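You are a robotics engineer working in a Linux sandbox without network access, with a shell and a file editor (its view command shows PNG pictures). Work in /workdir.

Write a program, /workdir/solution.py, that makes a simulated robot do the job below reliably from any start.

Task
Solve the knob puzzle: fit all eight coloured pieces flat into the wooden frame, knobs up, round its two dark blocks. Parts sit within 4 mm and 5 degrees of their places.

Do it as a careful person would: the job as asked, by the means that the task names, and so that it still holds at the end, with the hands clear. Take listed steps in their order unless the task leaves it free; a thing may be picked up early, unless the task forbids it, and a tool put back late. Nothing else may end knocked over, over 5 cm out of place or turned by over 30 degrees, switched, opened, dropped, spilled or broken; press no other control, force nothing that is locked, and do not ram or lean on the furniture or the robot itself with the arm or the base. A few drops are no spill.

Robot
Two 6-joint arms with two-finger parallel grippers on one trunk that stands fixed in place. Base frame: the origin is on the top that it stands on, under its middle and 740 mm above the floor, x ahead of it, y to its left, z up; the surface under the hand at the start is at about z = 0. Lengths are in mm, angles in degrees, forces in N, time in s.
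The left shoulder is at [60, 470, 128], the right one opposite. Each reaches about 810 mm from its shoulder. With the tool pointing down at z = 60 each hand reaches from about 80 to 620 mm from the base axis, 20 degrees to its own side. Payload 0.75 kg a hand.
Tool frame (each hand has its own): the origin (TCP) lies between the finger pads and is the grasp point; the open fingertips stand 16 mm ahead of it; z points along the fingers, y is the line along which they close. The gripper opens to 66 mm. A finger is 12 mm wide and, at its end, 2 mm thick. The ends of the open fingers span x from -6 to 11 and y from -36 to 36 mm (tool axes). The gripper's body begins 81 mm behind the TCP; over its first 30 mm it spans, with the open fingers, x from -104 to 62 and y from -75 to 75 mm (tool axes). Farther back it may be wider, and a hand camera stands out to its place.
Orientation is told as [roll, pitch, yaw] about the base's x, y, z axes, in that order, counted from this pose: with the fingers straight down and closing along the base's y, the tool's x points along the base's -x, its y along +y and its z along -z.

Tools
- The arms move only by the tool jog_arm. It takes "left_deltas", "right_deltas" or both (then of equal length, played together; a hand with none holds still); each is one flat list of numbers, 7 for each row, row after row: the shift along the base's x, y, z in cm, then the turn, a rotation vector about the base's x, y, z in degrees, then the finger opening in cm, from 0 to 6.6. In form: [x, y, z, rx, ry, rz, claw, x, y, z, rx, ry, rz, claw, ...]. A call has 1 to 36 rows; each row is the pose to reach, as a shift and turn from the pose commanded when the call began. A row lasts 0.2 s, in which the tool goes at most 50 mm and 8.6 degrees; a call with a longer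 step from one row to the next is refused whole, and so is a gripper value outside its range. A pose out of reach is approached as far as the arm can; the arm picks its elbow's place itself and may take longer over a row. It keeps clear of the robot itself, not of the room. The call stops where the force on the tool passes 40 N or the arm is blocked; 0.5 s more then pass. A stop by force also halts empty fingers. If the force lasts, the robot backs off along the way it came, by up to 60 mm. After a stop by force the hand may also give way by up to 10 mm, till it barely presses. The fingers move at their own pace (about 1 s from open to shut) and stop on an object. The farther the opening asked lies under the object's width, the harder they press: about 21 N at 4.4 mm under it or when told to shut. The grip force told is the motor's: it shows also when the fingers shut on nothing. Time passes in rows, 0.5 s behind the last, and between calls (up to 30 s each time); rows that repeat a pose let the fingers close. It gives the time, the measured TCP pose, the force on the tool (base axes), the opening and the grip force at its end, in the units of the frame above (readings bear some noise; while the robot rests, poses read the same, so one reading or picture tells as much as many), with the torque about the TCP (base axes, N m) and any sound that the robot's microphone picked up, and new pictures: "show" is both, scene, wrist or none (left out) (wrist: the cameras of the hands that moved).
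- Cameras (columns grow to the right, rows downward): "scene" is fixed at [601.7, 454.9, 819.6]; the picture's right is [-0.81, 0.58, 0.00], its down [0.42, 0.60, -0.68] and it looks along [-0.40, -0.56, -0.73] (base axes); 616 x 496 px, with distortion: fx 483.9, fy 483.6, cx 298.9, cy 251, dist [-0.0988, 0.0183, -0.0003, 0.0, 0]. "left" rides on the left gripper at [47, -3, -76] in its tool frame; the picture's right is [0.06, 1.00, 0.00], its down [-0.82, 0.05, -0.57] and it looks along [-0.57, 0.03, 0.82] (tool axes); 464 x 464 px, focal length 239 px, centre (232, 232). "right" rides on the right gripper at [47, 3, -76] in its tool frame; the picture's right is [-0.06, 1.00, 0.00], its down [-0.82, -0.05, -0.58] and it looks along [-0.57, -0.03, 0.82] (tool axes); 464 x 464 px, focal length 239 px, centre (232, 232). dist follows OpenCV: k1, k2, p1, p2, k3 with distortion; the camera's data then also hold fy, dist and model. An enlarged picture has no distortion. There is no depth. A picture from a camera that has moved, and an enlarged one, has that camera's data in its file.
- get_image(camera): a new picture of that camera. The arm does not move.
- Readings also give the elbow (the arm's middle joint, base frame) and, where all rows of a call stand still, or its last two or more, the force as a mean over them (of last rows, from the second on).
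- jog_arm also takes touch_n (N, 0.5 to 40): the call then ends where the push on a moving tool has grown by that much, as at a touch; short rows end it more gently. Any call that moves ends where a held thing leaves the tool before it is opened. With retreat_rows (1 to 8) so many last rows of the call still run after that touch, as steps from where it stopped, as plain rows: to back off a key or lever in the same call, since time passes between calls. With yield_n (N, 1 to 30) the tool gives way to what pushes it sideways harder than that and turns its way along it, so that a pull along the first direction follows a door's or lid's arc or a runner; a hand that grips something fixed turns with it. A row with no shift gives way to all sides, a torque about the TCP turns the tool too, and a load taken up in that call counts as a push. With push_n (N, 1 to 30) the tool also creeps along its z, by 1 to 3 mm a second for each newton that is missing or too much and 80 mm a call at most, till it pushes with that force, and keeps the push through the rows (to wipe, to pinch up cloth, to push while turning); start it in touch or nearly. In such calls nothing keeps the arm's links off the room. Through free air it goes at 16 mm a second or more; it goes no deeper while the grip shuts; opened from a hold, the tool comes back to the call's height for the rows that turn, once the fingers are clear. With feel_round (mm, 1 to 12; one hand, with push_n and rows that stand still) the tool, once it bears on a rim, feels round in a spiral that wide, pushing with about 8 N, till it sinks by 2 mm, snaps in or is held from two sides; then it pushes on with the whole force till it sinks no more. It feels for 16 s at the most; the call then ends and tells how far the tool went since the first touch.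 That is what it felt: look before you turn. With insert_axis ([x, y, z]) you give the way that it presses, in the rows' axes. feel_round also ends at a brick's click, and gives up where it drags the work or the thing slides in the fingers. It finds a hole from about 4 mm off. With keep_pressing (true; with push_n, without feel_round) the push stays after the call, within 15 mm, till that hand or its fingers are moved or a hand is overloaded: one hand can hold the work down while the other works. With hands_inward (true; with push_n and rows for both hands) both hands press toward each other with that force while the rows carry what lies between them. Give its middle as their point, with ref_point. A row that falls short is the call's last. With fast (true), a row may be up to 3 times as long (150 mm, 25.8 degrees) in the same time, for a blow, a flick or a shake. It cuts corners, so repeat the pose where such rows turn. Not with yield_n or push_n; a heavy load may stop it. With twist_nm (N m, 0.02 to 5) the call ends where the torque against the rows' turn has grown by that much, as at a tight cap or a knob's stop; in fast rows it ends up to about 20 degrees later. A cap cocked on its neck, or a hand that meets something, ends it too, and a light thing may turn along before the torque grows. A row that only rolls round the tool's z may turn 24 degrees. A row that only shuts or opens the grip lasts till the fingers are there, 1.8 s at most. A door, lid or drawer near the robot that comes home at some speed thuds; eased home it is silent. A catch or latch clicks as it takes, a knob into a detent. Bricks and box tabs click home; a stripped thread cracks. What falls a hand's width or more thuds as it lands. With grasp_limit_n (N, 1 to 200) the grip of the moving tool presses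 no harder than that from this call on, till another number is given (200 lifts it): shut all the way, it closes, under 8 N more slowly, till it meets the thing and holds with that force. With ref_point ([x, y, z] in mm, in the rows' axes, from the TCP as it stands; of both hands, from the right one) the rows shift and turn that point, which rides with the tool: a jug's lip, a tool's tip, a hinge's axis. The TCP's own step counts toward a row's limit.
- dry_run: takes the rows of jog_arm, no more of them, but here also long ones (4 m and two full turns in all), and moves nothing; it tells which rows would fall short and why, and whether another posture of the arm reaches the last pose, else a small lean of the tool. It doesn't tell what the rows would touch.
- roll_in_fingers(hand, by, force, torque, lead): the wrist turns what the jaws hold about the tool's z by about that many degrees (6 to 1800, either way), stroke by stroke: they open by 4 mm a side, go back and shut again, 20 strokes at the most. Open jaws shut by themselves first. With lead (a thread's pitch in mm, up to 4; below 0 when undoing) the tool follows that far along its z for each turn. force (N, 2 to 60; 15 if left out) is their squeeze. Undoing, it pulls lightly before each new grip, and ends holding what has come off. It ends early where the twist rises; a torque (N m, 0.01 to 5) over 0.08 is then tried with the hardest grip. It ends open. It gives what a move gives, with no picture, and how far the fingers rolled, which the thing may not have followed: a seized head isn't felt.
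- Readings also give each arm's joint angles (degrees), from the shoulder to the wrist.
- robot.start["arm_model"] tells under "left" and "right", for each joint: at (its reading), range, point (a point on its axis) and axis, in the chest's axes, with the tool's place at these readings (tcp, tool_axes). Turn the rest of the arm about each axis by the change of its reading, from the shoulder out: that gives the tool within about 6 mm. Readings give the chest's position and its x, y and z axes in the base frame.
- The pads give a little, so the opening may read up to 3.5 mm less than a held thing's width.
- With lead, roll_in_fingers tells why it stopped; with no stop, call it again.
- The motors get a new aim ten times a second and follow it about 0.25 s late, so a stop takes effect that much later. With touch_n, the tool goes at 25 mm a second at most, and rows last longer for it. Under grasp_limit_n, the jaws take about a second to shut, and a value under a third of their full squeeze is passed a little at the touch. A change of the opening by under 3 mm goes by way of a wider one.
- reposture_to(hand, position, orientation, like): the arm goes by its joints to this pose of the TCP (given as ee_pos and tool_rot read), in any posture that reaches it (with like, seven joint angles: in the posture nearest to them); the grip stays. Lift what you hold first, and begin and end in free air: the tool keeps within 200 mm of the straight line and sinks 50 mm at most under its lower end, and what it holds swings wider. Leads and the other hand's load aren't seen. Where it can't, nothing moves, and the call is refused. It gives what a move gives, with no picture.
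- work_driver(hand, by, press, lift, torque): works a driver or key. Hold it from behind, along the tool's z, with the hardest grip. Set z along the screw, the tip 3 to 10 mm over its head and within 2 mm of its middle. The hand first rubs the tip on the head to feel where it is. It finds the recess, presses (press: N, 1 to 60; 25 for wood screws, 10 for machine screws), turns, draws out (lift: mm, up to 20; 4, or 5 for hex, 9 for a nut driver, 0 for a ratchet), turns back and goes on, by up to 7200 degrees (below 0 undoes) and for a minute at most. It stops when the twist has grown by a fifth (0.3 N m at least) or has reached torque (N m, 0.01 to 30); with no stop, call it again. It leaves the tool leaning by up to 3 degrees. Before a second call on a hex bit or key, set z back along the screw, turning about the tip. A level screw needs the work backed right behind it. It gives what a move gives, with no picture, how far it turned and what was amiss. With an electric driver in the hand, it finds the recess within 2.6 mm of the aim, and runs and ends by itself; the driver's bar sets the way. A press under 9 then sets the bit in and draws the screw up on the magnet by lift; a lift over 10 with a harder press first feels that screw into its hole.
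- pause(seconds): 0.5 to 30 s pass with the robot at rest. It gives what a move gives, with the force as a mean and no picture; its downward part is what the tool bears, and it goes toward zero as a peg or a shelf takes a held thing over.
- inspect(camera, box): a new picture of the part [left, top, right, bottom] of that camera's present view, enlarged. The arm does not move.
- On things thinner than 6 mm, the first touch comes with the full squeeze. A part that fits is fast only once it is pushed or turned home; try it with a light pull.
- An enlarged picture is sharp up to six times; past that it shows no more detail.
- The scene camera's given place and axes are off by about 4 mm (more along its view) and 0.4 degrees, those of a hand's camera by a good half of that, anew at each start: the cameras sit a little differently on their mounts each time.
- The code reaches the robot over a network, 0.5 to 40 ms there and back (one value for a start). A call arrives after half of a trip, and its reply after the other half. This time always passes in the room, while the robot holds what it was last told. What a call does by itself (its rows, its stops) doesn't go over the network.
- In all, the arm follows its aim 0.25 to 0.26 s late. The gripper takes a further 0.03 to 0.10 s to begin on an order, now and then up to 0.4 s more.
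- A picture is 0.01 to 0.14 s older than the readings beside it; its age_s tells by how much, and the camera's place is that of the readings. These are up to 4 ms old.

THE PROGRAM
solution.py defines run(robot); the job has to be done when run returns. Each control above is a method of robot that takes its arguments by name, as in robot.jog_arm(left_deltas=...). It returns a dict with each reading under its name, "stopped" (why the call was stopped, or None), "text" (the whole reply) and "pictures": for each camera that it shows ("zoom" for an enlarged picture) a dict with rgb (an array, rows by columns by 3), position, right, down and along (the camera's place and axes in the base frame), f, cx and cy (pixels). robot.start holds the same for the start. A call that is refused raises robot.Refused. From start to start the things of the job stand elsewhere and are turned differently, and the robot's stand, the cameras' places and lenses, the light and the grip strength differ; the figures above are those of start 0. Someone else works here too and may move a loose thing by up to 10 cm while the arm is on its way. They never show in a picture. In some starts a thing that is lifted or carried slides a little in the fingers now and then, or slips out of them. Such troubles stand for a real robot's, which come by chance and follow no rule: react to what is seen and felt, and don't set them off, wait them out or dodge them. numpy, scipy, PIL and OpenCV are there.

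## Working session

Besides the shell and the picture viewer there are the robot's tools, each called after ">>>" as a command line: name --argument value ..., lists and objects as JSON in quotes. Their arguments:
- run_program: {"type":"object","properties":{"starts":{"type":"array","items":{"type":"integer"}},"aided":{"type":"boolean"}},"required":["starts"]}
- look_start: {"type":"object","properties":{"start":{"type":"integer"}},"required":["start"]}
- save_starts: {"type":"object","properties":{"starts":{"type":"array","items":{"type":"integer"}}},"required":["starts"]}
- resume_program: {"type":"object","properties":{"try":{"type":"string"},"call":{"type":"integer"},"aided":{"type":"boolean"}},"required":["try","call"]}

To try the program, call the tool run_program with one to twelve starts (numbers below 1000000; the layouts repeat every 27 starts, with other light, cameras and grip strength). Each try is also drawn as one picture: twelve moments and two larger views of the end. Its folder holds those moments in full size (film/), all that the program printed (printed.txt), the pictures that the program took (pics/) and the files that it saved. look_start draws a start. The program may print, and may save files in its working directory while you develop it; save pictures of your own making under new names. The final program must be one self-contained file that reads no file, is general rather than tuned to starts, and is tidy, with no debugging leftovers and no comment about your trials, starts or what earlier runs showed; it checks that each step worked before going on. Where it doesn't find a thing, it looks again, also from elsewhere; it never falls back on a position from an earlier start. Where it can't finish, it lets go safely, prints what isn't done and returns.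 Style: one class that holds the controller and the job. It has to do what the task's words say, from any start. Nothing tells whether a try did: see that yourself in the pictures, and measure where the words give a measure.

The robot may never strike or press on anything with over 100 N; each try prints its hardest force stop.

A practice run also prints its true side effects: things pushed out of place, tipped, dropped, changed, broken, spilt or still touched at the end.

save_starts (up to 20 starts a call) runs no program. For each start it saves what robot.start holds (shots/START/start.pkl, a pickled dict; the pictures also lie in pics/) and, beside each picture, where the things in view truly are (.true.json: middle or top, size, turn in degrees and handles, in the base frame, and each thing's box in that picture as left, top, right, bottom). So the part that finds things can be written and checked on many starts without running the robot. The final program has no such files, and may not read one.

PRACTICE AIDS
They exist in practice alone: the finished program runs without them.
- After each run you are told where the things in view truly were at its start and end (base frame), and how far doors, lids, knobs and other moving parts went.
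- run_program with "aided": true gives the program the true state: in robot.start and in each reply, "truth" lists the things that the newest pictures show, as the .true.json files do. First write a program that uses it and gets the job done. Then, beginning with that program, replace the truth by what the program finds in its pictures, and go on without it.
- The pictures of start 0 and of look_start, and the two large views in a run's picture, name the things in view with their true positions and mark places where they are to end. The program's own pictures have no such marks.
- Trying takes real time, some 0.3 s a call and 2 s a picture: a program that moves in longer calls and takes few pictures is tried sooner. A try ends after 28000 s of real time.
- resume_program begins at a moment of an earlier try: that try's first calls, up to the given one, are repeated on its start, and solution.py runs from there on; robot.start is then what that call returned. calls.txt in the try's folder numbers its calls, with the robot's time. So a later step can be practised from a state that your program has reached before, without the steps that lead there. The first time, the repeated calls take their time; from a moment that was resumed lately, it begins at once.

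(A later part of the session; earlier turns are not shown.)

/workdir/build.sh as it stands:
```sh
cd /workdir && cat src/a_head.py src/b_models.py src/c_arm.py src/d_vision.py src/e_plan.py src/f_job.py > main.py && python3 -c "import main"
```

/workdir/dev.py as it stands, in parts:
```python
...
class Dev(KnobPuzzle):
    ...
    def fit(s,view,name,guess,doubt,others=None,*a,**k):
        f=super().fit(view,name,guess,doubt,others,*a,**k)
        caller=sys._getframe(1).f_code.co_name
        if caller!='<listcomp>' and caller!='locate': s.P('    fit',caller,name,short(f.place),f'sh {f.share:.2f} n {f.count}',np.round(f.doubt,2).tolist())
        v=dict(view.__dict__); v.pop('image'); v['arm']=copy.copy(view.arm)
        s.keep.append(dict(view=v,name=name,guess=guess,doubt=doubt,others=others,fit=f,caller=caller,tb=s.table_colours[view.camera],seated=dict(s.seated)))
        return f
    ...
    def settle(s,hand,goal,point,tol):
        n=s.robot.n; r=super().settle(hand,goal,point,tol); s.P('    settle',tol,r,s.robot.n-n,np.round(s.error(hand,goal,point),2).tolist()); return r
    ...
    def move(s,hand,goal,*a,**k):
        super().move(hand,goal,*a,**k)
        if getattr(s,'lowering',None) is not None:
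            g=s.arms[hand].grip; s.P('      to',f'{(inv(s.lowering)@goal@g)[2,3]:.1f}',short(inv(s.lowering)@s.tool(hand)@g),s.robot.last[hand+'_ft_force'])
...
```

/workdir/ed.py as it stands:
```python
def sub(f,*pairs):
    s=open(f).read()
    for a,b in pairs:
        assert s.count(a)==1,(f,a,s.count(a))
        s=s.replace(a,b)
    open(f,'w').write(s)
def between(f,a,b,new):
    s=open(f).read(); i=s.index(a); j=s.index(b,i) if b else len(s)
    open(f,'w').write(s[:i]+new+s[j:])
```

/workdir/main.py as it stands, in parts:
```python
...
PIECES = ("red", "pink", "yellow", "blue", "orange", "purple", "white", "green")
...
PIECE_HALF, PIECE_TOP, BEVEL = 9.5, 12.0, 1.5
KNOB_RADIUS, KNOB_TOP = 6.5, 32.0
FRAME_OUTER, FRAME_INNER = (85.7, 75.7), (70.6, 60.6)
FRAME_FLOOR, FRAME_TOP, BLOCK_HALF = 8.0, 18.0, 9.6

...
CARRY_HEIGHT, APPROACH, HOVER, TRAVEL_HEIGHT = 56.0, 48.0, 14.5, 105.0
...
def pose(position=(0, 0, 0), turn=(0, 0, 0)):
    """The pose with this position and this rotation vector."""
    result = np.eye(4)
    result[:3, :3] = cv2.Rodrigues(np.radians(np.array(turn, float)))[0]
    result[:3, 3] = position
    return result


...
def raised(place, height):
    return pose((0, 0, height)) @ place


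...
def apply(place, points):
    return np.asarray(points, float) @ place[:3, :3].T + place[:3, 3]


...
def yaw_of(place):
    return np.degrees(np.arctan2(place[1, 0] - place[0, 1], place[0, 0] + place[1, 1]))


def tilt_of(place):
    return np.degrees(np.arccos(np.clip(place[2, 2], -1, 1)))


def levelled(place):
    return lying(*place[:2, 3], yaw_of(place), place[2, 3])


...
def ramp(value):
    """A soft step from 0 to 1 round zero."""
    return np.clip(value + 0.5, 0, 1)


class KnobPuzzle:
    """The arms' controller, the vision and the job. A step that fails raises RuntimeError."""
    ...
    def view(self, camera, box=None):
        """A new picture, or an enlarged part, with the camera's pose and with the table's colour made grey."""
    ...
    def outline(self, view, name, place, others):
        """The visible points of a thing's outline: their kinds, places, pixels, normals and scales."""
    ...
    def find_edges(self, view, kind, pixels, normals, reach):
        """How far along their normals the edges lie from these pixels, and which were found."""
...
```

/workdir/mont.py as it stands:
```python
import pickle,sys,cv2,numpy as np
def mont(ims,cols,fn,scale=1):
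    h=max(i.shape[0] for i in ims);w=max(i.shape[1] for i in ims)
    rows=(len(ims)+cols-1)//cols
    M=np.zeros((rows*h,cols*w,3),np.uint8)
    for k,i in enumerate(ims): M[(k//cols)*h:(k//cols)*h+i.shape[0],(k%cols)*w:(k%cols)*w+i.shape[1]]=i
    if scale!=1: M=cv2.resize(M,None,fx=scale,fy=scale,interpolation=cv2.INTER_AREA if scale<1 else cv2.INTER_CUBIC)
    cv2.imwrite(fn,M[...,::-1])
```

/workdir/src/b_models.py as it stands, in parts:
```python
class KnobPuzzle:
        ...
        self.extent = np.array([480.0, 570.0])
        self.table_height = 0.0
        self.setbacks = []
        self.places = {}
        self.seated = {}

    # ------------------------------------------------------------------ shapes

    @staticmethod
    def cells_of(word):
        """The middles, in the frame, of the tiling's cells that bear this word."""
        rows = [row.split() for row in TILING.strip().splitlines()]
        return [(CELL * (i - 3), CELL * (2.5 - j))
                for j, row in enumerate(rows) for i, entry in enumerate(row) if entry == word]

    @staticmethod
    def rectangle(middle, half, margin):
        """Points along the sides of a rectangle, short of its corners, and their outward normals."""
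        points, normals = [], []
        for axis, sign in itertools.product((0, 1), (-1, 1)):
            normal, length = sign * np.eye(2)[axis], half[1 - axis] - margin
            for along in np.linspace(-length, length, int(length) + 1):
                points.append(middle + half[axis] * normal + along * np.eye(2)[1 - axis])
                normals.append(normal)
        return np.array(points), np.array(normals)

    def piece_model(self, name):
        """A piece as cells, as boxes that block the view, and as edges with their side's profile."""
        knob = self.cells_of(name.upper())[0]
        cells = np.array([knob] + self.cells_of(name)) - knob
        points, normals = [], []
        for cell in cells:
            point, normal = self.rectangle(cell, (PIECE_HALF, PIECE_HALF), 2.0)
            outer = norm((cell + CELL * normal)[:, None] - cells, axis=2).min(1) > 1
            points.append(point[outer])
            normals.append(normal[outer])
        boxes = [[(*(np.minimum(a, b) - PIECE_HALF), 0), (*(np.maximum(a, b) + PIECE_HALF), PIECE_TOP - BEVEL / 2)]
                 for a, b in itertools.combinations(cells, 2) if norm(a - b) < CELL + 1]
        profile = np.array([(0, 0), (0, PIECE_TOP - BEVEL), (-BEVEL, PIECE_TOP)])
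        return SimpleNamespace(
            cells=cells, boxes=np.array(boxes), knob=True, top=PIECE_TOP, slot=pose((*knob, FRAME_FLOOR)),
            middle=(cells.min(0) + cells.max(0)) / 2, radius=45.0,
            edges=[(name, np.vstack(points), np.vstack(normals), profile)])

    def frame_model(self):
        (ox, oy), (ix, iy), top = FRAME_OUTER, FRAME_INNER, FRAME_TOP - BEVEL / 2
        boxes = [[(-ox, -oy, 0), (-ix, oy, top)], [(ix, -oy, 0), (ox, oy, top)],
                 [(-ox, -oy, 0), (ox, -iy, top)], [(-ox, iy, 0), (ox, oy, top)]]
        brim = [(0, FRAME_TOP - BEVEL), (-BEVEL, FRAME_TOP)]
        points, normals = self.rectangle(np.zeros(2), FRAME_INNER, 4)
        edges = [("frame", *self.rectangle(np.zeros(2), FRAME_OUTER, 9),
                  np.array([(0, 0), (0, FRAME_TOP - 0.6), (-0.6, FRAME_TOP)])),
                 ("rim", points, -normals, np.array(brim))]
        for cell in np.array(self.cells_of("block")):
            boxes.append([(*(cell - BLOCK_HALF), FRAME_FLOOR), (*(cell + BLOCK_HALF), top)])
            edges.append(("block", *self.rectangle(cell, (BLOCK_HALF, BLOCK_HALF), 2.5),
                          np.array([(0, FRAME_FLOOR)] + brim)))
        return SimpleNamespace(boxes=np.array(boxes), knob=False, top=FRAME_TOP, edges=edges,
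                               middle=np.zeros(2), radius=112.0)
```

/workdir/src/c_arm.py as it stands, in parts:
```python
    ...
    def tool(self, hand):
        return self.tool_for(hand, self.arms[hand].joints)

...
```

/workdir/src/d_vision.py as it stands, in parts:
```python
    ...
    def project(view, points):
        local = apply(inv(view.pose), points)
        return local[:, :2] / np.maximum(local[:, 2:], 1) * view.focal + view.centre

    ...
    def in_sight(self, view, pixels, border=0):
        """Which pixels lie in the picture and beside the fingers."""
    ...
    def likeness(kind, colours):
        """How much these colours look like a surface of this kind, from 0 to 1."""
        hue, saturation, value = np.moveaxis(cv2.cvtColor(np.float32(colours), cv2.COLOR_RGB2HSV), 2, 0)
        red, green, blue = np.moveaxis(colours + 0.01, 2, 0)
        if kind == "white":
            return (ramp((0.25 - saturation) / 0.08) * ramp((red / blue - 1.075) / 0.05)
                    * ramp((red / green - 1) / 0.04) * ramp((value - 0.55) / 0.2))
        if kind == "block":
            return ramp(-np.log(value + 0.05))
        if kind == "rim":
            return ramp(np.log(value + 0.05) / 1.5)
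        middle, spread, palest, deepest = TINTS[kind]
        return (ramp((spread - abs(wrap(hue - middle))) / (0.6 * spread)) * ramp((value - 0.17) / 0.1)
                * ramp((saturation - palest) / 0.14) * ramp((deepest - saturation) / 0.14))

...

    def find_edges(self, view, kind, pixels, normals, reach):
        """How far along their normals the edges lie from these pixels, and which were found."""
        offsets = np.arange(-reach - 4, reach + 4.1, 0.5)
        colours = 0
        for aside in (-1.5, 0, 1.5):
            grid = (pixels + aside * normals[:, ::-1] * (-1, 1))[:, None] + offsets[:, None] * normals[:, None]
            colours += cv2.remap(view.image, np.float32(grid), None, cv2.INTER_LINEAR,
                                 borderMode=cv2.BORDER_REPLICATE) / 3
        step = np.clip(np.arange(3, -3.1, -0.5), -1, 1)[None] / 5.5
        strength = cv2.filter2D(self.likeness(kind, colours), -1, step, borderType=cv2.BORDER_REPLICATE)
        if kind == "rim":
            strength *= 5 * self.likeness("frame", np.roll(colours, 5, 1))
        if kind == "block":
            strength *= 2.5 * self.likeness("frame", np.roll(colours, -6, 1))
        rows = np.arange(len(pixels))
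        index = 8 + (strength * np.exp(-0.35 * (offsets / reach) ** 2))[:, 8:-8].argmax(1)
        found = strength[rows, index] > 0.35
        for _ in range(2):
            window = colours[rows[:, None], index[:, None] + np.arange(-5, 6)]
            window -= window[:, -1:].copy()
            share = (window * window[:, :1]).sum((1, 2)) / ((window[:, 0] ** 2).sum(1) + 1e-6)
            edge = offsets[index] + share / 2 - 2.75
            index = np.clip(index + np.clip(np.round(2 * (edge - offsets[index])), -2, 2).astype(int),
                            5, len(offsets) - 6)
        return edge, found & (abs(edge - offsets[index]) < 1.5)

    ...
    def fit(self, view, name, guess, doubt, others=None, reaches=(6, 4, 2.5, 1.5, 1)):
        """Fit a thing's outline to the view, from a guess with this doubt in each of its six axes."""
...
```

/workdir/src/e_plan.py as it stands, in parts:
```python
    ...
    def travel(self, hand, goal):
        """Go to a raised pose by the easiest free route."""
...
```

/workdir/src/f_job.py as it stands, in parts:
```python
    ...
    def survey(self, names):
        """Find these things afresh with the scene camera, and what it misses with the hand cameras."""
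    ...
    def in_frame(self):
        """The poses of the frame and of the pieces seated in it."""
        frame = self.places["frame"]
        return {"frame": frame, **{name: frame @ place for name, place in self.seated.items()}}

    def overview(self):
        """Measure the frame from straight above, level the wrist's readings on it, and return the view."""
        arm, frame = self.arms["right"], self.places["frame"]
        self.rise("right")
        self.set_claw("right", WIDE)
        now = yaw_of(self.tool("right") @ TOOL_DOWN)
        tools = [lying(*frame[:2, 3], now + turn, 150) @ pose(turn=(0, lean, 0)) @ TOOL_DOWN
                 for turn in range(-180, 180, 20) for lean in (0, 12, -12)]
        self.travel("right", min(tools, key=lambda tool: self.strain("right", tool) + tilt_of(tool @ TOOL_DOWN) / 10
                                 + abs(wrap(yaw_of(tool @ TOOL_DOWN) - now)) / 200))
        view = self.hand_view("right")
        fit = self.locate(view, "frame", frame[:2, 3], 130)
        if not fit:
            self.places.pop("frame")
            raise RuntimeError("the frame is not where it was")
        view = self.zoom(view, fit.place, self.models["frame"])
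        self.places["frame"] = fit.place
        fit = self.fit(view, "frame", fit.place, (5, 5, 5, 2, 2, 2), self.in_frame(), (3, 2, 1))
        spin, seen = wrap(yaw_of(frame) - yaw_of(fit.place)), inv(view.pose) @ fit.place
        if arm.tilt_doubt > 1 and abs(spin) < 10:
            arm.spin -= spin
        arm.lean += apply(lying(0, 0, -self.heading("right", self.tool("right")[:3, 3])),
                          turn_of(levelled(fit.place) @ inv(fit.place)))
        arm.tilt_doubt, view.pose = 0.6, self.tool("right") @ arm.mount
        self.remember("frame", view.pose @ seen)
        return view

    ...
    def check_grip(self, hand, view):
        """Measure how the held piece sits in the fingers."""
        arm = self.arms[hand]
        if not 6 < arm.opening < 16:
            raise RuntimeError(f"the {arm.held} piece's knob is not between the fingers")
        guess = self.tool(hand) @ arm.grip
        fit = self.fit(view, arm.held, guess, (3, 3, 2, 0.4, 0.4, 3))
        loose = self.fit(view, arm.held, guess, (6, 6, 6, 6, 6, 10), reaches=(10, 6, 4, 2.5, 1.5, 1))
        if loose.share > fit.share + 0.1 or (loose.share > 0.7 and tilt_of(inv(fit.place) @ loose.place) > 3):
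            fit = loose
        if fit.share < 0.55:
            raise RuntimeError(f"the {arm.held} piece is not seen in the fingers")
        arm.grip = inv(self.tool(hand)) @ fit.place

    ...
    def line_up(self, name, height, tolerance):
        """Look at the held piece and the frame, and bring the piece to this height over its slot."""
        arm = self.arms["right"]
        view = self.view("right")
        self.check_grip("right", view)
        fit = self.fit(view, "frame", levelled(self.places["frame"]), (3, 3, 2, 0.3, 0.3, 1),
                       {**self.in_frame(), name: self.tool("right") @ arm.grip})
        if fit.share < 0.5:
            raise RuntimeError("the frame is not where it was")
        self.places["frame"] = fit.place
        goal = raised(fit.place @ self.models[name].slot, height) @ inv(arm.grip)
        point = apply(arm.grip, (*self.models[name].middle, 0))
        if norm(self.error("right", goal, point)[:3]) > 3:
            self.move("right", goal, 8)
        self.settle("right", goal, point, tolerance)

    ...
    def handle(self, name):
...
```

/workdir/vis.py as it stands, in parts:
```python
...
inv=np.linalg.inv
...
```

View /workdir/pics/a.png

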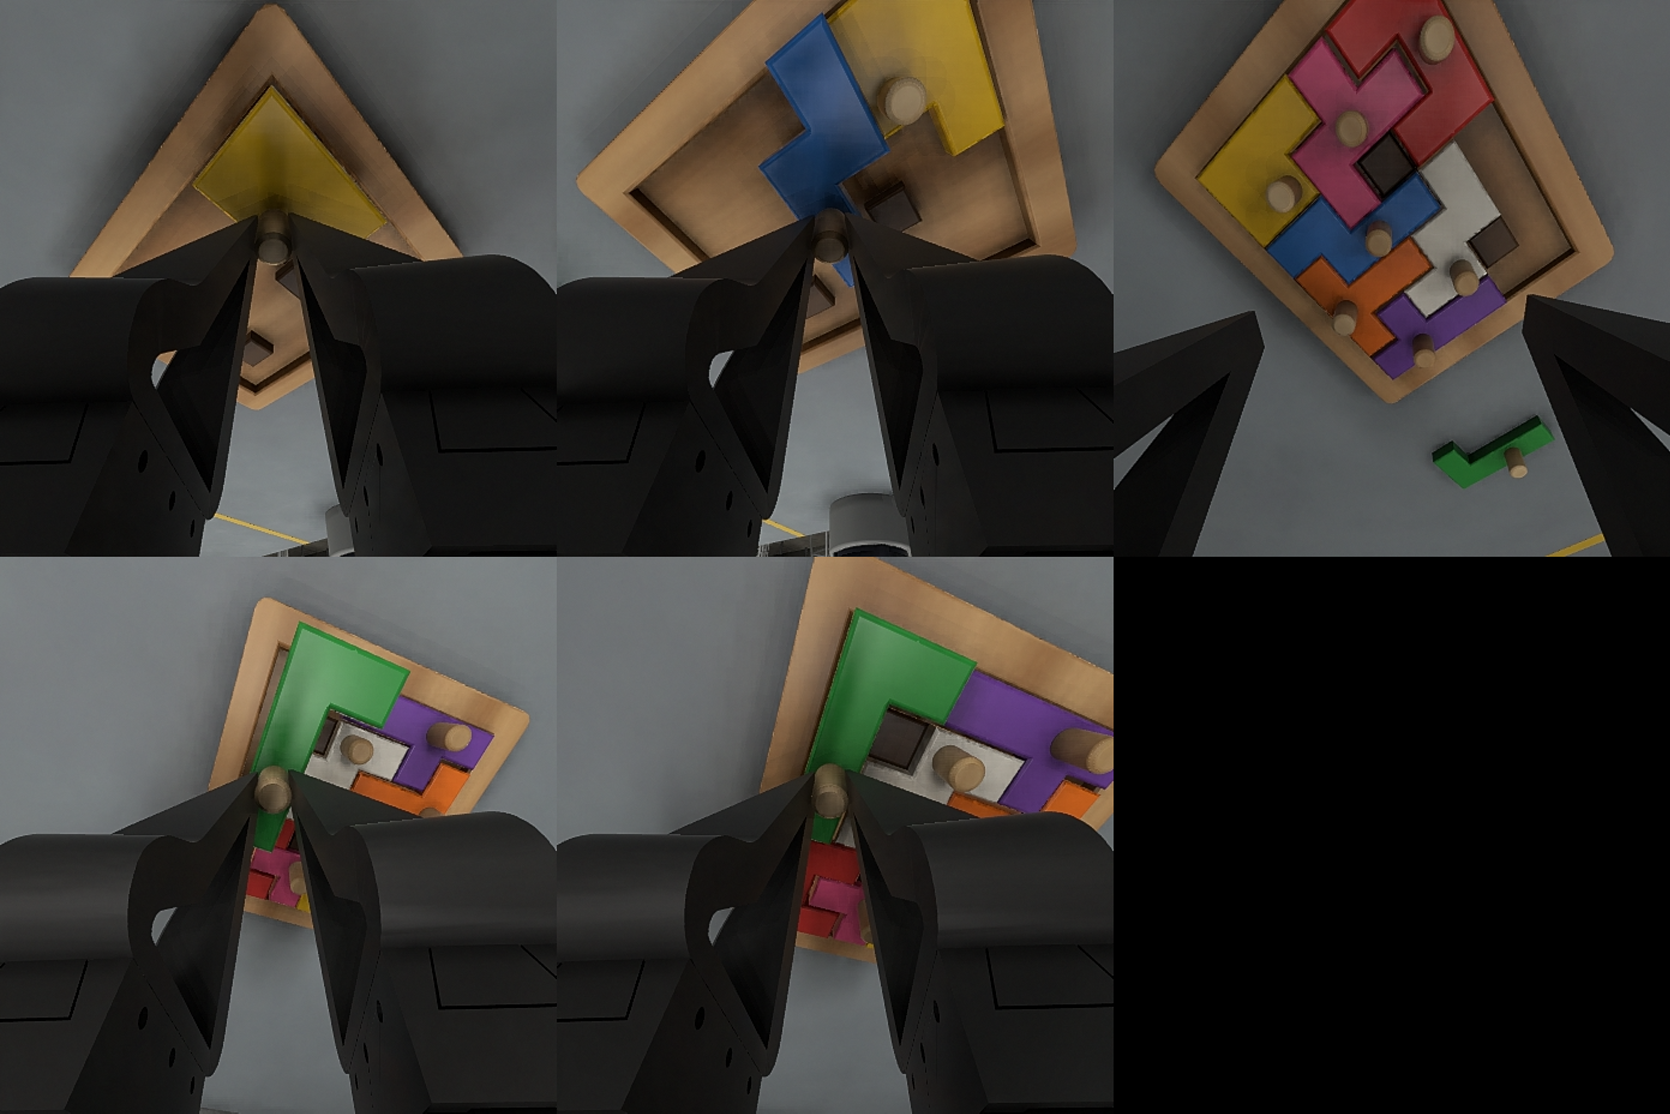

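```bash
cd /workdir && sed -i 's/FRAME_FLOOR, FRAME_TOP, BLOCK_HALF = 8.0/FRAME_FLOOR, FRAME_TOP, BLOCK_HALF = 10.0/' src/a_head.py && sh build.sh && cat > off.py <<'E'
import pickle,copy
from main import *
from mont import mont
np.set_printoptions(suppress=True,linewidth=200,precision=2)
def short(T): return f'[{T[0,3]:.1f} {T[1,3]:.1f} {T[2,3]:.1f} y{yaw_of(T):.1f} t{tilt_of(T):.1f}]'
START=pickle.load(open('shots/0/start.pkl','rb'))
def new(): return KnobPuzzle(SimpleNamespace(start=START))
def load(run):
    K=pickle.load(open(f'runs/{run}/fits.pkl','rb')); V={}
    for k in K:
        v=k['view']
        if v['n'] not in V: V[v['n']]=np.float32(v['rgb'])/k['tb']
        k['view']=SimpleNamespace(**v,image=V[v['n']]); k['n']=v['n']
    return K
def residuals(p,view,name,place,others,reach=1.5):
    kinds,points,pixels,normals,scale=p.outline(view,name,place,others or {})
    e=np.zeros(len(kinds));f=np.zeros(len(kinds),bool)
    for kind in set(kinds):
        s=kinds==kind; e[s],f[s]=p.find_edges(view,kind,pixels[s],normals[s],max(2,round(reach*np.median(scale))))
    return kinds,points,pixels,normals,scale,e,f
def draw(p,view,items,others,k=2,gain=1.3):
    im=cv2.resize(np.uint8(np.clip(view.rgb*gain,0,255)),None,fx=k,fy=k,interpolation=cv2.INTER_CUBIC)
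    for name,place in items.items():
        kinds,points,pixels,normals,scale,e,f=residuals(p,view,name,place,others)
        for (u,v),ee,ff in zip(pixels,e,f):
            cv2.circle(im,(int((u+.5)*k*16-8),int((v+.5)*k*16-8)),20,(0,255,0) if ff and abs(ee)<1 else (255,0,255) if ff else (0,255,255),-1,cv2.LINE_AA,4)
    return im
E
python3 - <<'E'
from off import *
K=load('014_start3'); p=new(); ims=[]
for k in K:
    if k['name']=='frame' and k['n'] in (97,454,463,484): ims.append(draw(p,k['view'],{'frame':k['fit'].place},k['others'])[:600])
mont(ims,2,'pics/a.png')
E
```

```text
(no output)
```

View /workdir/pics/a.png

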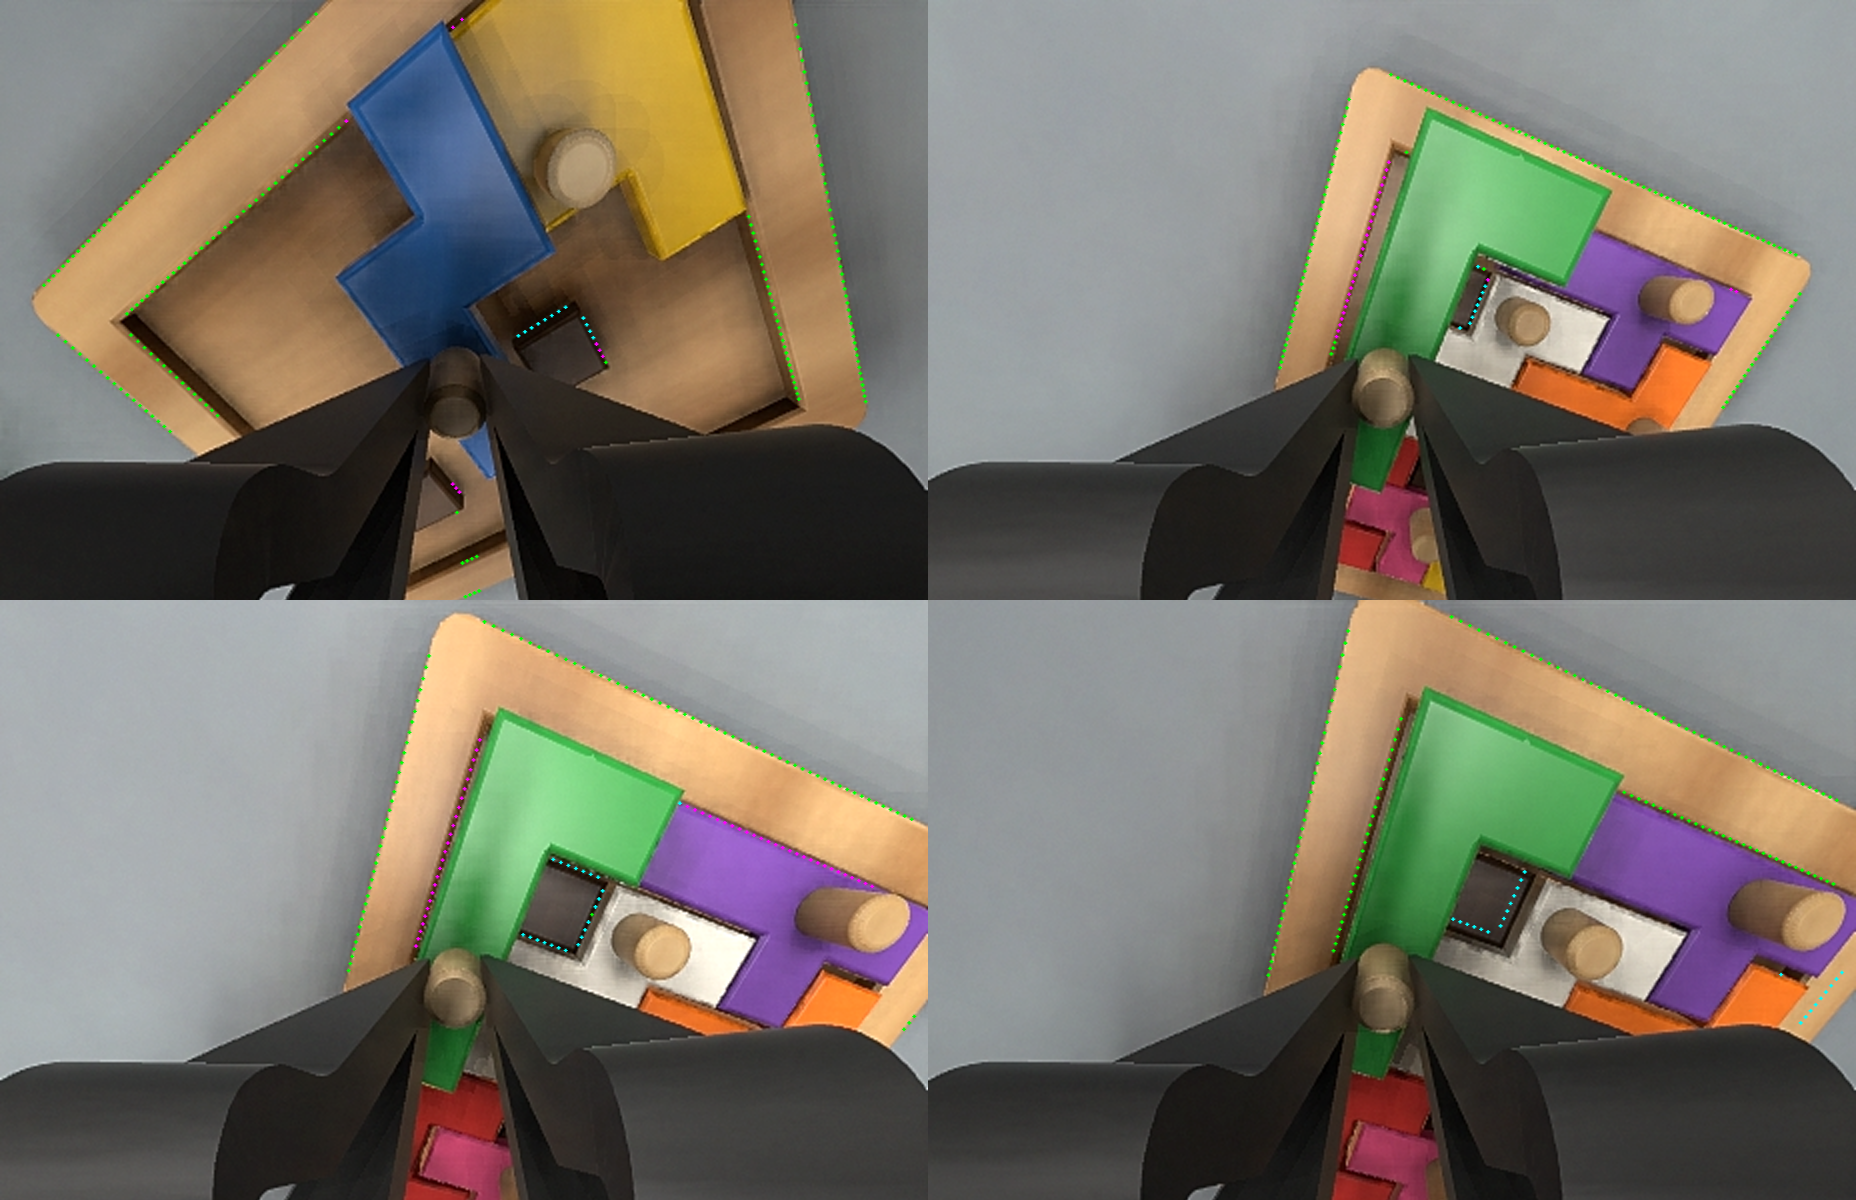

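```bash
cd /workdir
python3 - <<'E'
from ed import *
between('src/b_models.py','        brim = [','        for cell in np.array(self.cells_of("block"))','''        edges = [("frame", *self.rectangle(np.zeros(2), FRAME_OUTER, 9),
                  np.array([(0, 0), (0, FRAME_TOP - 0.6), (-0.6, FRAME_TOP)]))]
''')
sub('src/b_models.py',('np.array([(0, FRAME_FLOOR)] + brim)))','np.array([(0, FRAME_FLOOR), (0, FRAME_TOP - BEVEL), (-BEVEL, FRAME_TOP)])))'))
sub('src/d_vision.py',('''        if kind == "rim":
            return ramp(np.log(value + 0.05) / 1.5)
''',''),('''        if kind == "rim":
            strength *= 5 * self.likeness("frame", np.roll(colours, 5, 1))
''',''))
between('src/d_vision.py','    @staticmethod\n    def blocks_view','    def find_edges','''    @staticmethod
    def hidden(boxes, knob, place, eye, points, reach=0.995):
        """Which lines of sight from the eye to these points cut the boxes or the knob of a thing at this place."""
        back = inv(place)
        origin = apply(back, eye)
        rays = apply(back, points) - origin + 1e-9
        times = (boxes[None] - origin) / rays[:, None, None]
        enter, leave = times.min(2).max(2), times.max(2).min(2)
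        cut = ((enter < leave) & (enter < reach)).any(1)
        if knob:
            limits = np.sort((np.array([PIECE_TOP, KNOB_TOP]) - origin[2]) / rays[:, 2:], axis=1)
            time = np.clip(-(rays[:, :2] @ origin[:2]) / (rays[:, :2] ** 2).sum(1), *limits.T)
            cut |= (norm(origin[:2] + time[:, None] * rays[:, :2], axis=1) < KNOB_RADIUS + 1) & (time < reach)
        return cut

    def outline(self, view, name, place, others):
        """The visible outline points of a thing, or of the frame with its pieces: kind, place, pixel, normal, scale."""
        parts = {name: place}
        if name == "frame":
            parts.update({piece: place @ seat for piece, seat in self.seated.items()})
        eye, found = view.pose[:3, 3], []
        for part, where in parts.items():
            model, origin = self.models[part], apply(inv(where), eye)
            for kind, feet, normals, profile in model.edges:
                facing = ((origin[:2] - feet) * normals).sum(1, keepdims=True)
                corner = profile[((profile[:, 0] - facing) / (origin[2] - profile[:, 1])).argmax(1)]
                points = apply(where, np.c_[feet + normals * corner[:, :1], corner[:, 1]])
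                outward = normals @ where[:3, :2].T
                inside, outside = points - 1.2 * outward, points + (0.3 if model.knob else 3) * outward
                pixels = self.project(view, points)
                clear = (self.in_sight(view, pixels, 6)
                         & ~self.hidden(model.boxes, model.knob, where, eye, points + 1.2 * outward, 9)
                         & ~self.hidden(model.boxes[:0], model.knob, where, eye, inside))
                for other, there in {**others, **parts}.items():
                    if other != part and clear.any():
                        cut = self.hidden(self.models[other].boxes, other != "frame", there, eye,
                                          np.vstack([inside, outside]))
                        clear &= ~cut.reshape(2, -1).any(0)
                along = self.project(view, points + np.cross(where[:3, 2], outward)) - pixels
                across = along[:, ::-1] * (-1, 1) / (norm(along, axis=1, keepdims=True) + 1e-9)
                scale = ((self.project(view, points + outward) - pixels) * across).sum(1)
                columns = (np.full(len(points), kind), apply(inv(place), points), pixels,
                           across * np.sign(scale)[:, None], abs(scale))
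                found.append([column[clear] for column in columns])
        return [np.concatenate(column) for column in zip(*found)]

''')
E
sh build.sh; python3 - <<'E'
from off import *
K=load('014_start3'); p=new(); ims=[]
for k in K:
    if k['name']!='frame' or k['caller'] not in('overview','line_up'): continue
    v=k['view']; names=list(k['seated'])
    if k['caller']=='overview':
        p.seated={}; oth={n:k['fit'].place@p.models[n].slot for n in names}
        f=p.fit(v,'frame',k['fit'].place,(5,5,5,2,2,2),oth,(3,2,1)); F=f.place; oth={n:F@p.models[n].slot for n in names}; oth['frame']=F
        out=[]
        for n in names:
            g=p.fit(v,n,oth[n],(1.5,1.5,.05,.05,.05,1.5),oth,(3,2,1)); d=inv(oth[n])@g.place; p.seated[n]=inv(F)@g.place
            out.append(f'{n[:2]} {d[0,3]:.1f} {d[1,3]:.1f} {yaw_of(d):.1f} ({g.share:.2f} {g.count})')
        print(k['n'],'OV',short(F),f'{f.share:.2f}',' | '.join(out)); last=levelled(F) if k['n']>30 else K[[q['caller'] for q in K].index('line_up')]['guess']
        if k['n']==429: ims.append(draw(p,v,{'frame':F},{}))
    else:
        held={n:T for n,T in k['others'].items() if n not in names and n!='frame'}
        f=p.fit(v,'frame',last,(3,3,2,.3,.3,1),held); print('  ',k['n'],list(held),short(f.place),f'{f.share:.2f}',f.count,f.doubt[:3],'old',short(k['fit'].place))
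        if k['n']==463: ims.append(draw(p,v,{'frame':f.place},held))
mont([i[:680] for i in ims],2,'pics/a.png')
E
```

```text
21 OV [376.5 -191.5 0.1 y-87.1 t4.2] 0.95 
   44 ['yellow'] [365.1 -186.7 1.3 y-88.8 t0.0] 1.00 143 [0.1  0.1  0.64] old [365.1 -186.7 1.6 y-88.8 t0.0]
   48 ['yellow'] [365.0 -186.4 1.6 y-88.7 t0.1] 1.00 139 [0.1  0.1  0.65] old [365.0 -186.4 1.8 y-88.7 t0.1]
   51 ['yellow'] [364.7 -186.5 1.4 y-88.6 t0.1] 1.00 130 [0.09 0.09 0.46] old [364.7 -186.5 1.6 y-88.6 t0.1]
70 OV [366.1 -185.7 0.8 y-89.6 t0.2] 0.95 ye -1.0 0.1 0.6 (0.85 53)
   91 ['blue'] [365.7 -185.3 0.7 y-88.9 t0.0] 0.90 183 [0.09 0.08 0.17] old [365.7 -185.3 0.8 y-88.9 t0.1]
   94 ['blue'] [365.8 -185.2 0.6 y-88.8 t0.1] 0.87 167 [0.11 0.08 0.17] old [365.8 -185.1 0.7 y-88.9 t0.1]
   97 ['blue'] [365.5 -185.2 0.6 y-88.6 t0.2] 0.89 151 [0.13 0.08 0.18] old [365.5 -185.0 0.8 y-88.6 t0.1]
121 OV [366.7 -185.9 0.4 y-89.6 t0.0] 0.95 ye -0.3 0.2 -0.7 (0.87 53) | bl -2.3 0.9 -1.1 (0.91 82)
   145 ['orange'] [366.1 -185.9 0.4 y-89.2 t0.2] 0.92 178 [0.1  0.1  0.19] old [366.1 -185.9 0.2 y-89.2 t0.1]
   148 ['orange'] [365.7 -185.9 0.6 y-89.1 t0.2] 0.90 171 [0.1  0.09 0.18] old [365.7 -185.9 0.4 y-89.1 t0.1]
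   154 ['orange'] [366.0 -186.1 0.6 y-88.9 t0.3] 0.85 137 [0.09 0.09 0.16] old [366.0 -186.1 0.4 y-88.9 t0.2]
180 OV [367.0 -185.5 0.7 y-89.6 t0.2] 0.95 ye -0.7 0.3 -0.1 (0.95 61) | bl 0.0 0.3 -0.5 (0.98 82) | or -0.6 0.8 -0.1 (0.97 74)
   202 ['purple'] [366.4 -184.8 0.1 y-89.4 t0.1] 0.88 218 [0.1  0.08 0.19] old [366.5 -184.7 -0.0 y-89.4 t0.1]
   207 ['purple'] [366.6 -184.7 -0.1 y-89.5 t0.1] 0.85 226 [0.09 0.08 0.16] old [366.7 -184.6 -0.1 y-89.5 t0.0]
   212 ['purple'] [366.9 -184.9 0.0 y-89.3 t0.1] 0.89 198 [0.09 0.09 0.16] old [367.0 -184.9 -0.1 y-89.3 t0.0]
236 OV [365.8 -186.4 0.9 y-89.5 t0.4] 0.94 ye -0.2 -0.2 -0.4 (0.70 56) | bl 0.3 -0.2 0.0 (0.83 65) | or 1.3 0.6 -0.2 (0.96 44) | pu -0.6 0.6 -0.1 (0.66 47)
   294 ['red'] [365.2 -184.4 1.1 y-88.5 t0.1] 0.84 164 [0.09 0.11 0.22] old [365.2 -184.5 1.1 y-88.5 t0.1]
   297 ['red'] [365.2 -184.5 0.7 y-88.4 t0.0] 0.85 158 [0.09 0.11 0.22] old [365.2 -184.5 0.7 y-88.4 t0.0]
   301 ['red'] [364.5 -184.3 0.9 y-88.3 t0.2] 0.84 140 [0.08 0.11 0.18] old [364.5 -184.1 1.0 y-88.2 t0.1]
319 OV [366.7 -186.0 0.8 y-89.5 t0.3] 0.90 ye -0.4 0.2 -0.2 (1.00 60) | bl 0.3 -0.2 -0.9 (0.96 88) | or 1.3 0.1 -0.7 (0.81 75) | pu -0.8 0.3 -0.2 (0.69 56) | re 0.0 0.1 -0.0 (0.85 67)
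   348 ['pink'] [367.9 -185.4 0.6 y-88.8 t0.1] 0.79 139 [0.12 0.21 0.41] old [367.9 -185.4 0.6 y-88.7 t0.1]
   353 ['pink'] [367.6 -185.4 0.6 y-88.7 t0.1] 0.80 149 [0.12 0.21 0.41] old [367.5 -185.4 0.5 y-88.6 t0.0]
   357 ['pink'] [367.4 -185.4 0.4 y-88.5 t0.2] 0.79 155 [0.11 0.21 0.36] old [367.3 -185.4 0.3 y-88.5 t0.1]
379 OV [366.6 -185.7 0.8 y-89.5 t0.3] 1.00 ye 0.5 -0.1 -0.0 (0.95 60) | bl -0.3 0.6 -0.2 (0.97 64) | or 0.9 0.7 -0.2 (0.96 44) | pu -0.6 0.7 -0.1 (0.62 44) | re -0.4 -1.3 -0.2 (0.81 52) | pi -0.4 0.1 -0.7 (0.57 54)
   404 ['white'] [367.6 -185.4 -0.1 y-89.2 t0.1] 0.84 258 [0.09 0.07 0.14] old [367.4 -185.4 -0.2 y-89.3 t0.2]
   408 ['white'] [367.5 -185.6 -0.0 y-89.1 t0.1] 0.84 213 [0.09 0.08 0.14] old [367.4 -185.4 -0.1 y-89.1 t0.2]
   412 ['white'] [367.4 -185.4 0.1 y-89.0 t0.0] 0.85 157 [0.09 0.1  0.14] old [367.3 -185.0 -0.1 y-88.9 t0.1]
429 OV [367.2 -186.4 0.6 y-89.6 t0.0] 1.00 ye 0.4 -0.1 -0.1 (0.95 61) | bl -0.5 0.7 -0.7 (0.80 60) | or 1.0 0.1 -0.2 (0.88 35) | pu -0.6 0.6 -0.1 (0.96 44) | re -0.0 -0.9 -0.6 (0.73 48) | pi -0.5 0.3 -0.1 (0.62 55) | wh 0.1 0.0 0.2 (0.90 57)
   454 ['green'] [364.4 -187.1 -1.3 y-89.0 t0.4] 0.85 226 [0.09 0.13 0.31] old [364.3 -187.0 -1.7 y-89.1 t0.1]
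   459 ['green'] [364.2 -186.7 -1.1 y-88.9 t0.4] 0.86 200 [0.08 0.12 0.23] old [364.1 -186.5 -1.9 y-89.0 t0.0]
   463 ['green'] [364.0 -186.4 -1.0 y-88.8 t0.2] 0.84 158 [0.07 0.11 0.2 ] old [363.9 -186.1 -2.0 y-88.8 t0.0]
   474 ['green'] [363.4 -186.1 -0.6 y-88.7 t0.1] 0.82 153 [0.07 0.12 0.2 ] old [363.2 -185.8 -1.8 y-88.8 t0.0]
   484 ['green'] [363.8 -184.8 0.5 y-88.6 t0.0] 0.87 161 [0.07 0.12 0.22] old [362.9 -182.9 -6.3 y-88.5 t0.2]
   492 ['green'] [363.3 -184.6 0.4 y-88.3 t0.1] 0.90 152 [0.07 0.12 0.24] old [362.3 -182.3 -7.5 y-88.3 t0.1]
```

View /workdir/pics/a.png

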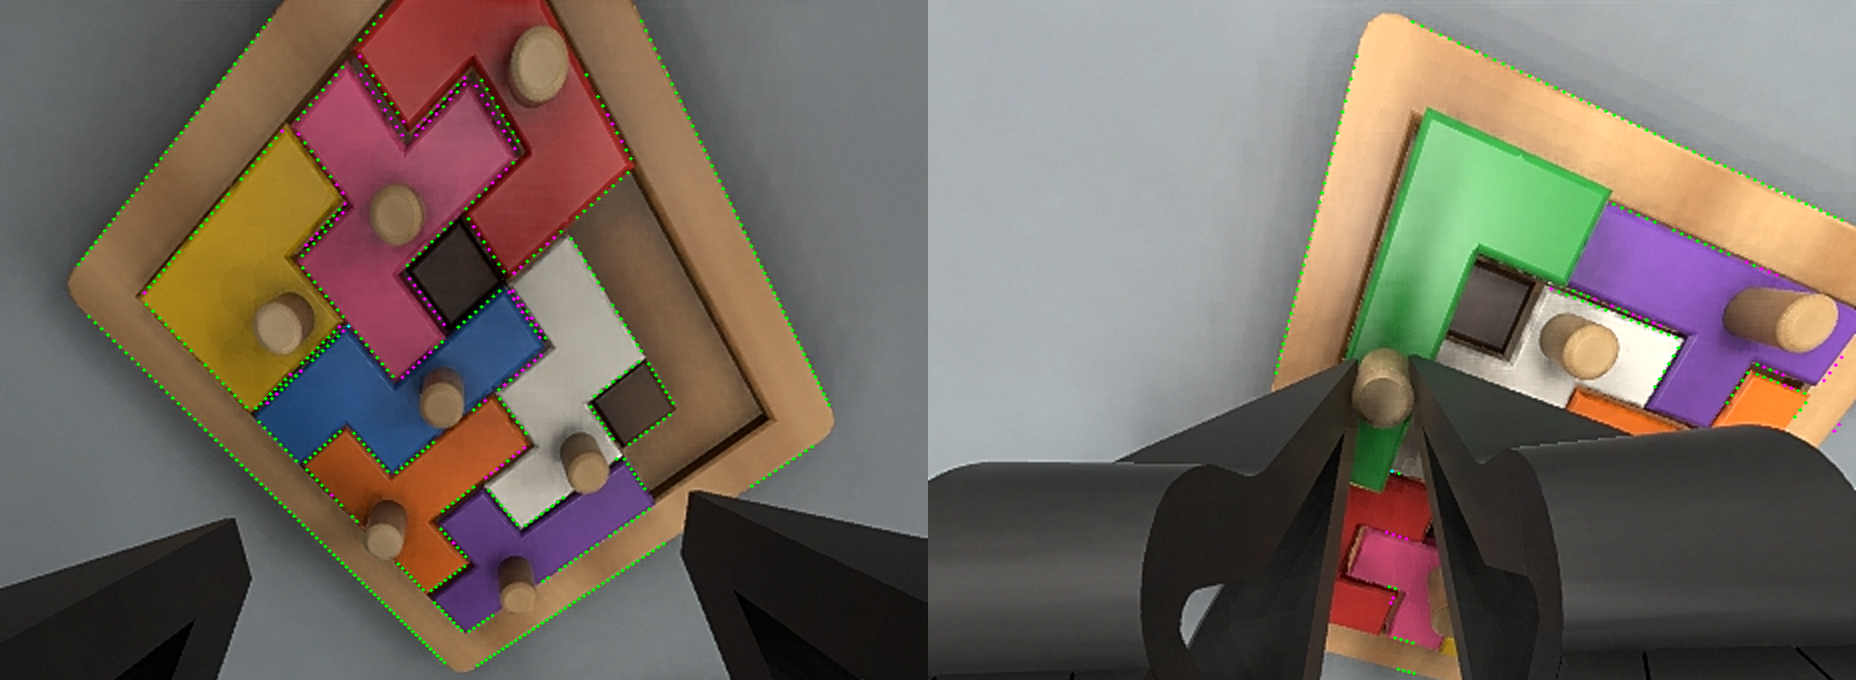

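```bash
cd /workdir && python3 - <<'E'
from ed import *
sub('src/f_job.py',('''(3, 3, 2, 0.3, 0.3, 1),
                       {**self.in_frame(), name: self.tool("right") @ arm.grip})''','''(3, 3, 2 if height > 30 else 0.5, 0.3, 0.3, 1),
                       {name: self.tool("right") @ arm.grip})'''),
('(5, 5, 5, 2, 2, 2), self.in_frame(), (3, 2, 1))','(5, 5, 5, 2, 2, 2), reaches=(3, 2, 1))'),
('fit = self.fit(view, arm.held, guess, (3, 3, 2, 0.4, 0.4, 3))','fit = self.fit(view, arm.held, guess, (2, 2, 0.5, 0.4, 0.4, 3))'))
E
sh build.sh; cat > probe_cap.py <<'E'
from dev import *
import dev
class Cap(Dev):
    def solve(s):
        s.survey(("frame",)+PIECES); s.overview(); s.handle('green')
    def fit(s,*a,**k):
        P=s.P; s.P=lambda *a:None
        try: return super().fit(*a,**k)
        finally: s.P=P
    def insert(s,name):
        arm,slot=s.arms['right'],s.models[name].slot
        s.travel("right", raised(s.places["frame"] @ slot, APPROACH) @ inv(arm.grip))
        s.line_up(name, APPROACH - 8, 1.2); s.line_up(name, HOVER + 5, 1.0)
        pt=apply(arm.grip,(*s.models[name].middle,0))
        for off in [(0,0),(0,-1.5),(0,1.5),(-1.5,0),(1.5,0),(0,-2.3),(0,2.3),(-2.3,0),(2.3,0),(0,-3.2),(0,3.2)]:
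            s.line_up(name,12,1.0)
            S=s.places['frame']@slot; T=S@pose((*off,0)); out=[]
            s.settle('right',raised(T,10.3)@inv(arm.grip),pt,.45)
            for h in (8,6,4,2,0):
                s.move('right',raised(T,h)@inv(arm.grip),learn=False); d=inv(S)@s.tool('right')@arm.grip
                out.append(f"({d[0,3]:.1f} {d[1,3]:.1f} {d[2,3]:.1f} F{s.robot.last['right_ft_force'][2]:.0f})")
                if d[2,3]>h+3.5: break
            v=s.view('right'); g=s.fit(v,name,s.tool('right')@arm.grip,(3,3,1,5,5,3)).place
            F=s.fit(v,'frame',s.places['frame'],(3,3,.5,.3,.3,1),{name:g}).place
            s.P('OFF',off,*out,'seen',short(inv(F@slot)@g),'frame moved',(inv(s.places['frame'])@F)[:3,3])
            s.move('right',raised(S,16)@inv(arm.grip),learn=False)
        super().insert(name)
def run(robot): dev.run(robot,Cap)
E
cat > solution.py <<'E'
import sys; sys.path.insert(0,'/workdir')
from probe_cap import run
E
```

```text
(no output)
```

>>> run_program --starts '[1]' --aided true

```text
start 1: the program ran to its end; ended at 311 s after 276 calls; force stops 0; side effects: none; picture: runs/015_start1/film.png
truly, at the start (base frame, mm): wooden puzzle frame middle [191.0, -211.0, 9.0], turned 90.0 degrees; red puzzle piece middle [475.0, -17.0, 16.0], turned 68.0 degrees; blue puzzle piece middle [420.0, -450.0, 16.0], turned 63.0 degrees; yellow puzzle piece middle [516.0, -262.0, 16.0], turned -87.0 degrees; green puzzle piece middle [403.0, -113.0, 16.0], turned 1.0 degrees; orange puzzle piece middle [338.0, -244.0, 16.0], turned 158.0 degrees; pink puzzle piece middle [546.0, -138.0, 16.0], turned 108.0 degrees; purple puzzle piece middle [242.0, -506.0, 16.0], turned -26.0 degrees; white puzzle piece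 middle [251.0, 107.0, 16.0], turned -164.0 degrees; control board leaflet middle [614.0, 490.0, 133.0], turned -90.0 degrees; red fuse middle [361.0, 303.0, 19.0], turned -90.0 degrees; green terminal block middle [413.0, 297.0, 20.0], turned -90.0 degrees; purple stepper driver middle [415.0, 649.0, 12.0], turned -180.0 degrees; blue fuse middle [361.0, 275.0, 19.0], turned -90.0 degrees; green terminal block middle [413.0, 255.0, 20.0], turned -90.0 degrees; black relay middle [335.0, 680.0, 18.0], turned -96.0 degrees
truly, at the end (base frame, mm): wooden puzzle frame middle [186.0, -218.0, 9.0], turned 86.0 degrees; red puzzle piece middle [475.0, -17.0, 16.0], turned 68.0 degrees; blue puzzle piece middle [420.0, -450.0, 16.0], turned 63.0 degrees; yellow puzzle piece middle [516.0, -262.0, 16.0], turned -87.0 degrees; green puzzle piece middle [224.0, -251.0, 26.0], turned 86.0 degrees; orange puzzle piece middle [338.0, -244.0, 16.0], turned 158.0 degrees; pink puzzle piece middle [546.0, -138.0, 16.0], turned 108.0 degrees; purple puzzle piece middle [242.0, -506.0, 16.0], turned -26.0 degrees; white puzzle piece middle [251.0, 107.0, 16.0], turned -164.0 degrees; red fuse middle [361.0, 303.0, 19.0], turned -90.0 degrees; blue fuse middle [361.0, 275.0, 19.0], turned -90.0 degrees; yellow fuse middle [361.0, 247.0, 19.0], turned -90.0 degrees; green terminal block middle [413.0, 297.0, 20.0], turned -90.0 degrees; brown capacitor middle [361.0, 211.0, 29.0], turned -90.0 degrees; pink parts holder middle [385.0, 255.0, 8.0], turned -90.0 degrees; green terminal block middle [413.0, 255.0, 20.0], turned -90.0 degrees
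seated 1 calls 276
```

```bash
cd /workdir && d=$(ls -d runs/*_start1 | tail -1) && grep -E "PLAN|OFF|OVERV|Error|LOWER" $d/dev.txt
```

```text
  21 OVERVIEW [190.6 -209.0 1.2 y89.7 t0.0] [0.1 0.8 0. ] -0.0 [ 46.9   2.2 -77.5] {0: np.int64(746), 1: np.int64(604)} {}
  22 PLAN green ('right', 24, 'lean 0', True, '0.7')
  61 OFF (0, 0) (-1.9 1.3 7.7 F-0) (-0.5 -0.7 5.8 F-1) (0.6 -0.2 4.0 F0) (-0.5 0.7 2.2 F-1) (-1.6 1.1 0.3 F-1) seen [-0.7 0.2 1.0 y0.5 t2.8] frame moved [-0.9  0.3  0. ]
  79 OFF (0, -1.5) (-1.0 -0.3 7.8 F-1) (0.7 -1.5 7.5 F1) (1.3 -0.9 6.5 F5) (0.5 -0.7 2.5 F-0) (-0.0 -0.5 1.1 F-1) seen [-0.4 -0.1 0.8 y-0.2 t1.8] frame moved [-0.1 -0.  -0. ]
  98 OFF (0, 1.5) (0.4 1.5 6.4 F-1) (0.4 0.3 6.8 F0) (0.0 0.8 3.9 F-1) (0.5 1.1 2.0 F0) (0.3 0.8 0.7 F2) seen [1.0 0.4 0.6 y0.2 t1.3] frame moved [-0.1  0.2 -0. ]
 115 OFF (-1.5, 0) (-2.1 -0.1 7.0 F-1) (-0.3 0.2 5.5 F-1) (-0.4 0.7 2.1 F-1) (-0.5 -0.1 2.2 F0) (-0.8 0.3 0.2 F0) seen [-0.3 0.5 0.0 y-0.4 t3.3] frame moved [-0.2  0.3 -0. ]
 137 OFF (1.5, 0) (3.2 -0.3 9.0 F0) (2.6 -0.6 7.0 F-0) (2.7 -0.2 4.7 F2) (1.9 -0.2 2.3 F0) (2.0 -0.1 1.5 F4) seen [1.0 -0.1 1.4 y-0.4 t1.6] frame moved [-0.1  0.1 -0. ]
 159 OFF (0, -2.3) (0.5 -2.2 8.2 F0) (2.2 -1.7 7.3 F3) (2.4 -1.6 7.1 F5) (2.6 -1.4 6.6 F8) seen [2.3 -1.2 6.3 y0.1 t1.7] frame moved [0.1 0.1 0.1]
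 180 OFF (0, 2.3) (0.5 3.2 7.9 F0) (0.6 1.5 6.6 F-0) (0.7 1.1 4.8 F1) (-0.7 2.6 0.9 F0) (0.3 2.2 0.4 F4) seen [1.3 0.6 0.2 y0.6 t1.8] frame moved [-0.2  1.6  0.1]
 200 OFF (-2.3, 0) (-0.8 -0.7 8.5 F-1) (-1.4 -0.8 7.0 F-0) (-0.3 -0.4 5.9 F1) (-0.2 -0.4 2.3 F-2) (-0.9 -0.1 0.5 F-0) seen [-0.3 0.1 0.3 y-0.3 t1.9] frame moved [-0.5  0.   0. ]
 213 OFF (2.3, 0) (2.4 1.7 7.6 F-0) (2.4 0.7 7.0 F2) (2.0 0.9 3.1 F0) (2.0 0.3 2.1 F1) (1.5 -0.1 1.1 F2) seen [1.1 0.0 0.8 y-0.2 t1.7] frame moved [0.  0.2 0.1]
 224 OFF (0, -3.2) (1.8 -2.9 8.8 F2) (1.4 -3.6 8.1 F7) (1.6 -3.9 8.0 F12) seen [2.1 -4.0 7.8 y0.1 t1.8] frame moved [0.1 0.1 0.1]
 246 OFF (0, 3.2) (0.9 1.7 9.5 F1) (0.8 2.0 7.1 F0) (0.1 1.6 4.3 F-0) (0.5 1.9 2.8 F-0) (0.1 2.6 0.6 F0) seen [0.7 1.7 0.2 y0.1 t4.5] frame moved [-0.3  1.5  0. ]
 266   LOWER -1.5
 276 OVERVIEW [187.1 -216.1 1.1 y86.2 t0.0] [-0.   0.3 -0. ] -0.0 [ 46.9   2.2 -77.5] {0: np.int64(746), 1: np.int64(604)} {'green': (10.0, 0)}
```

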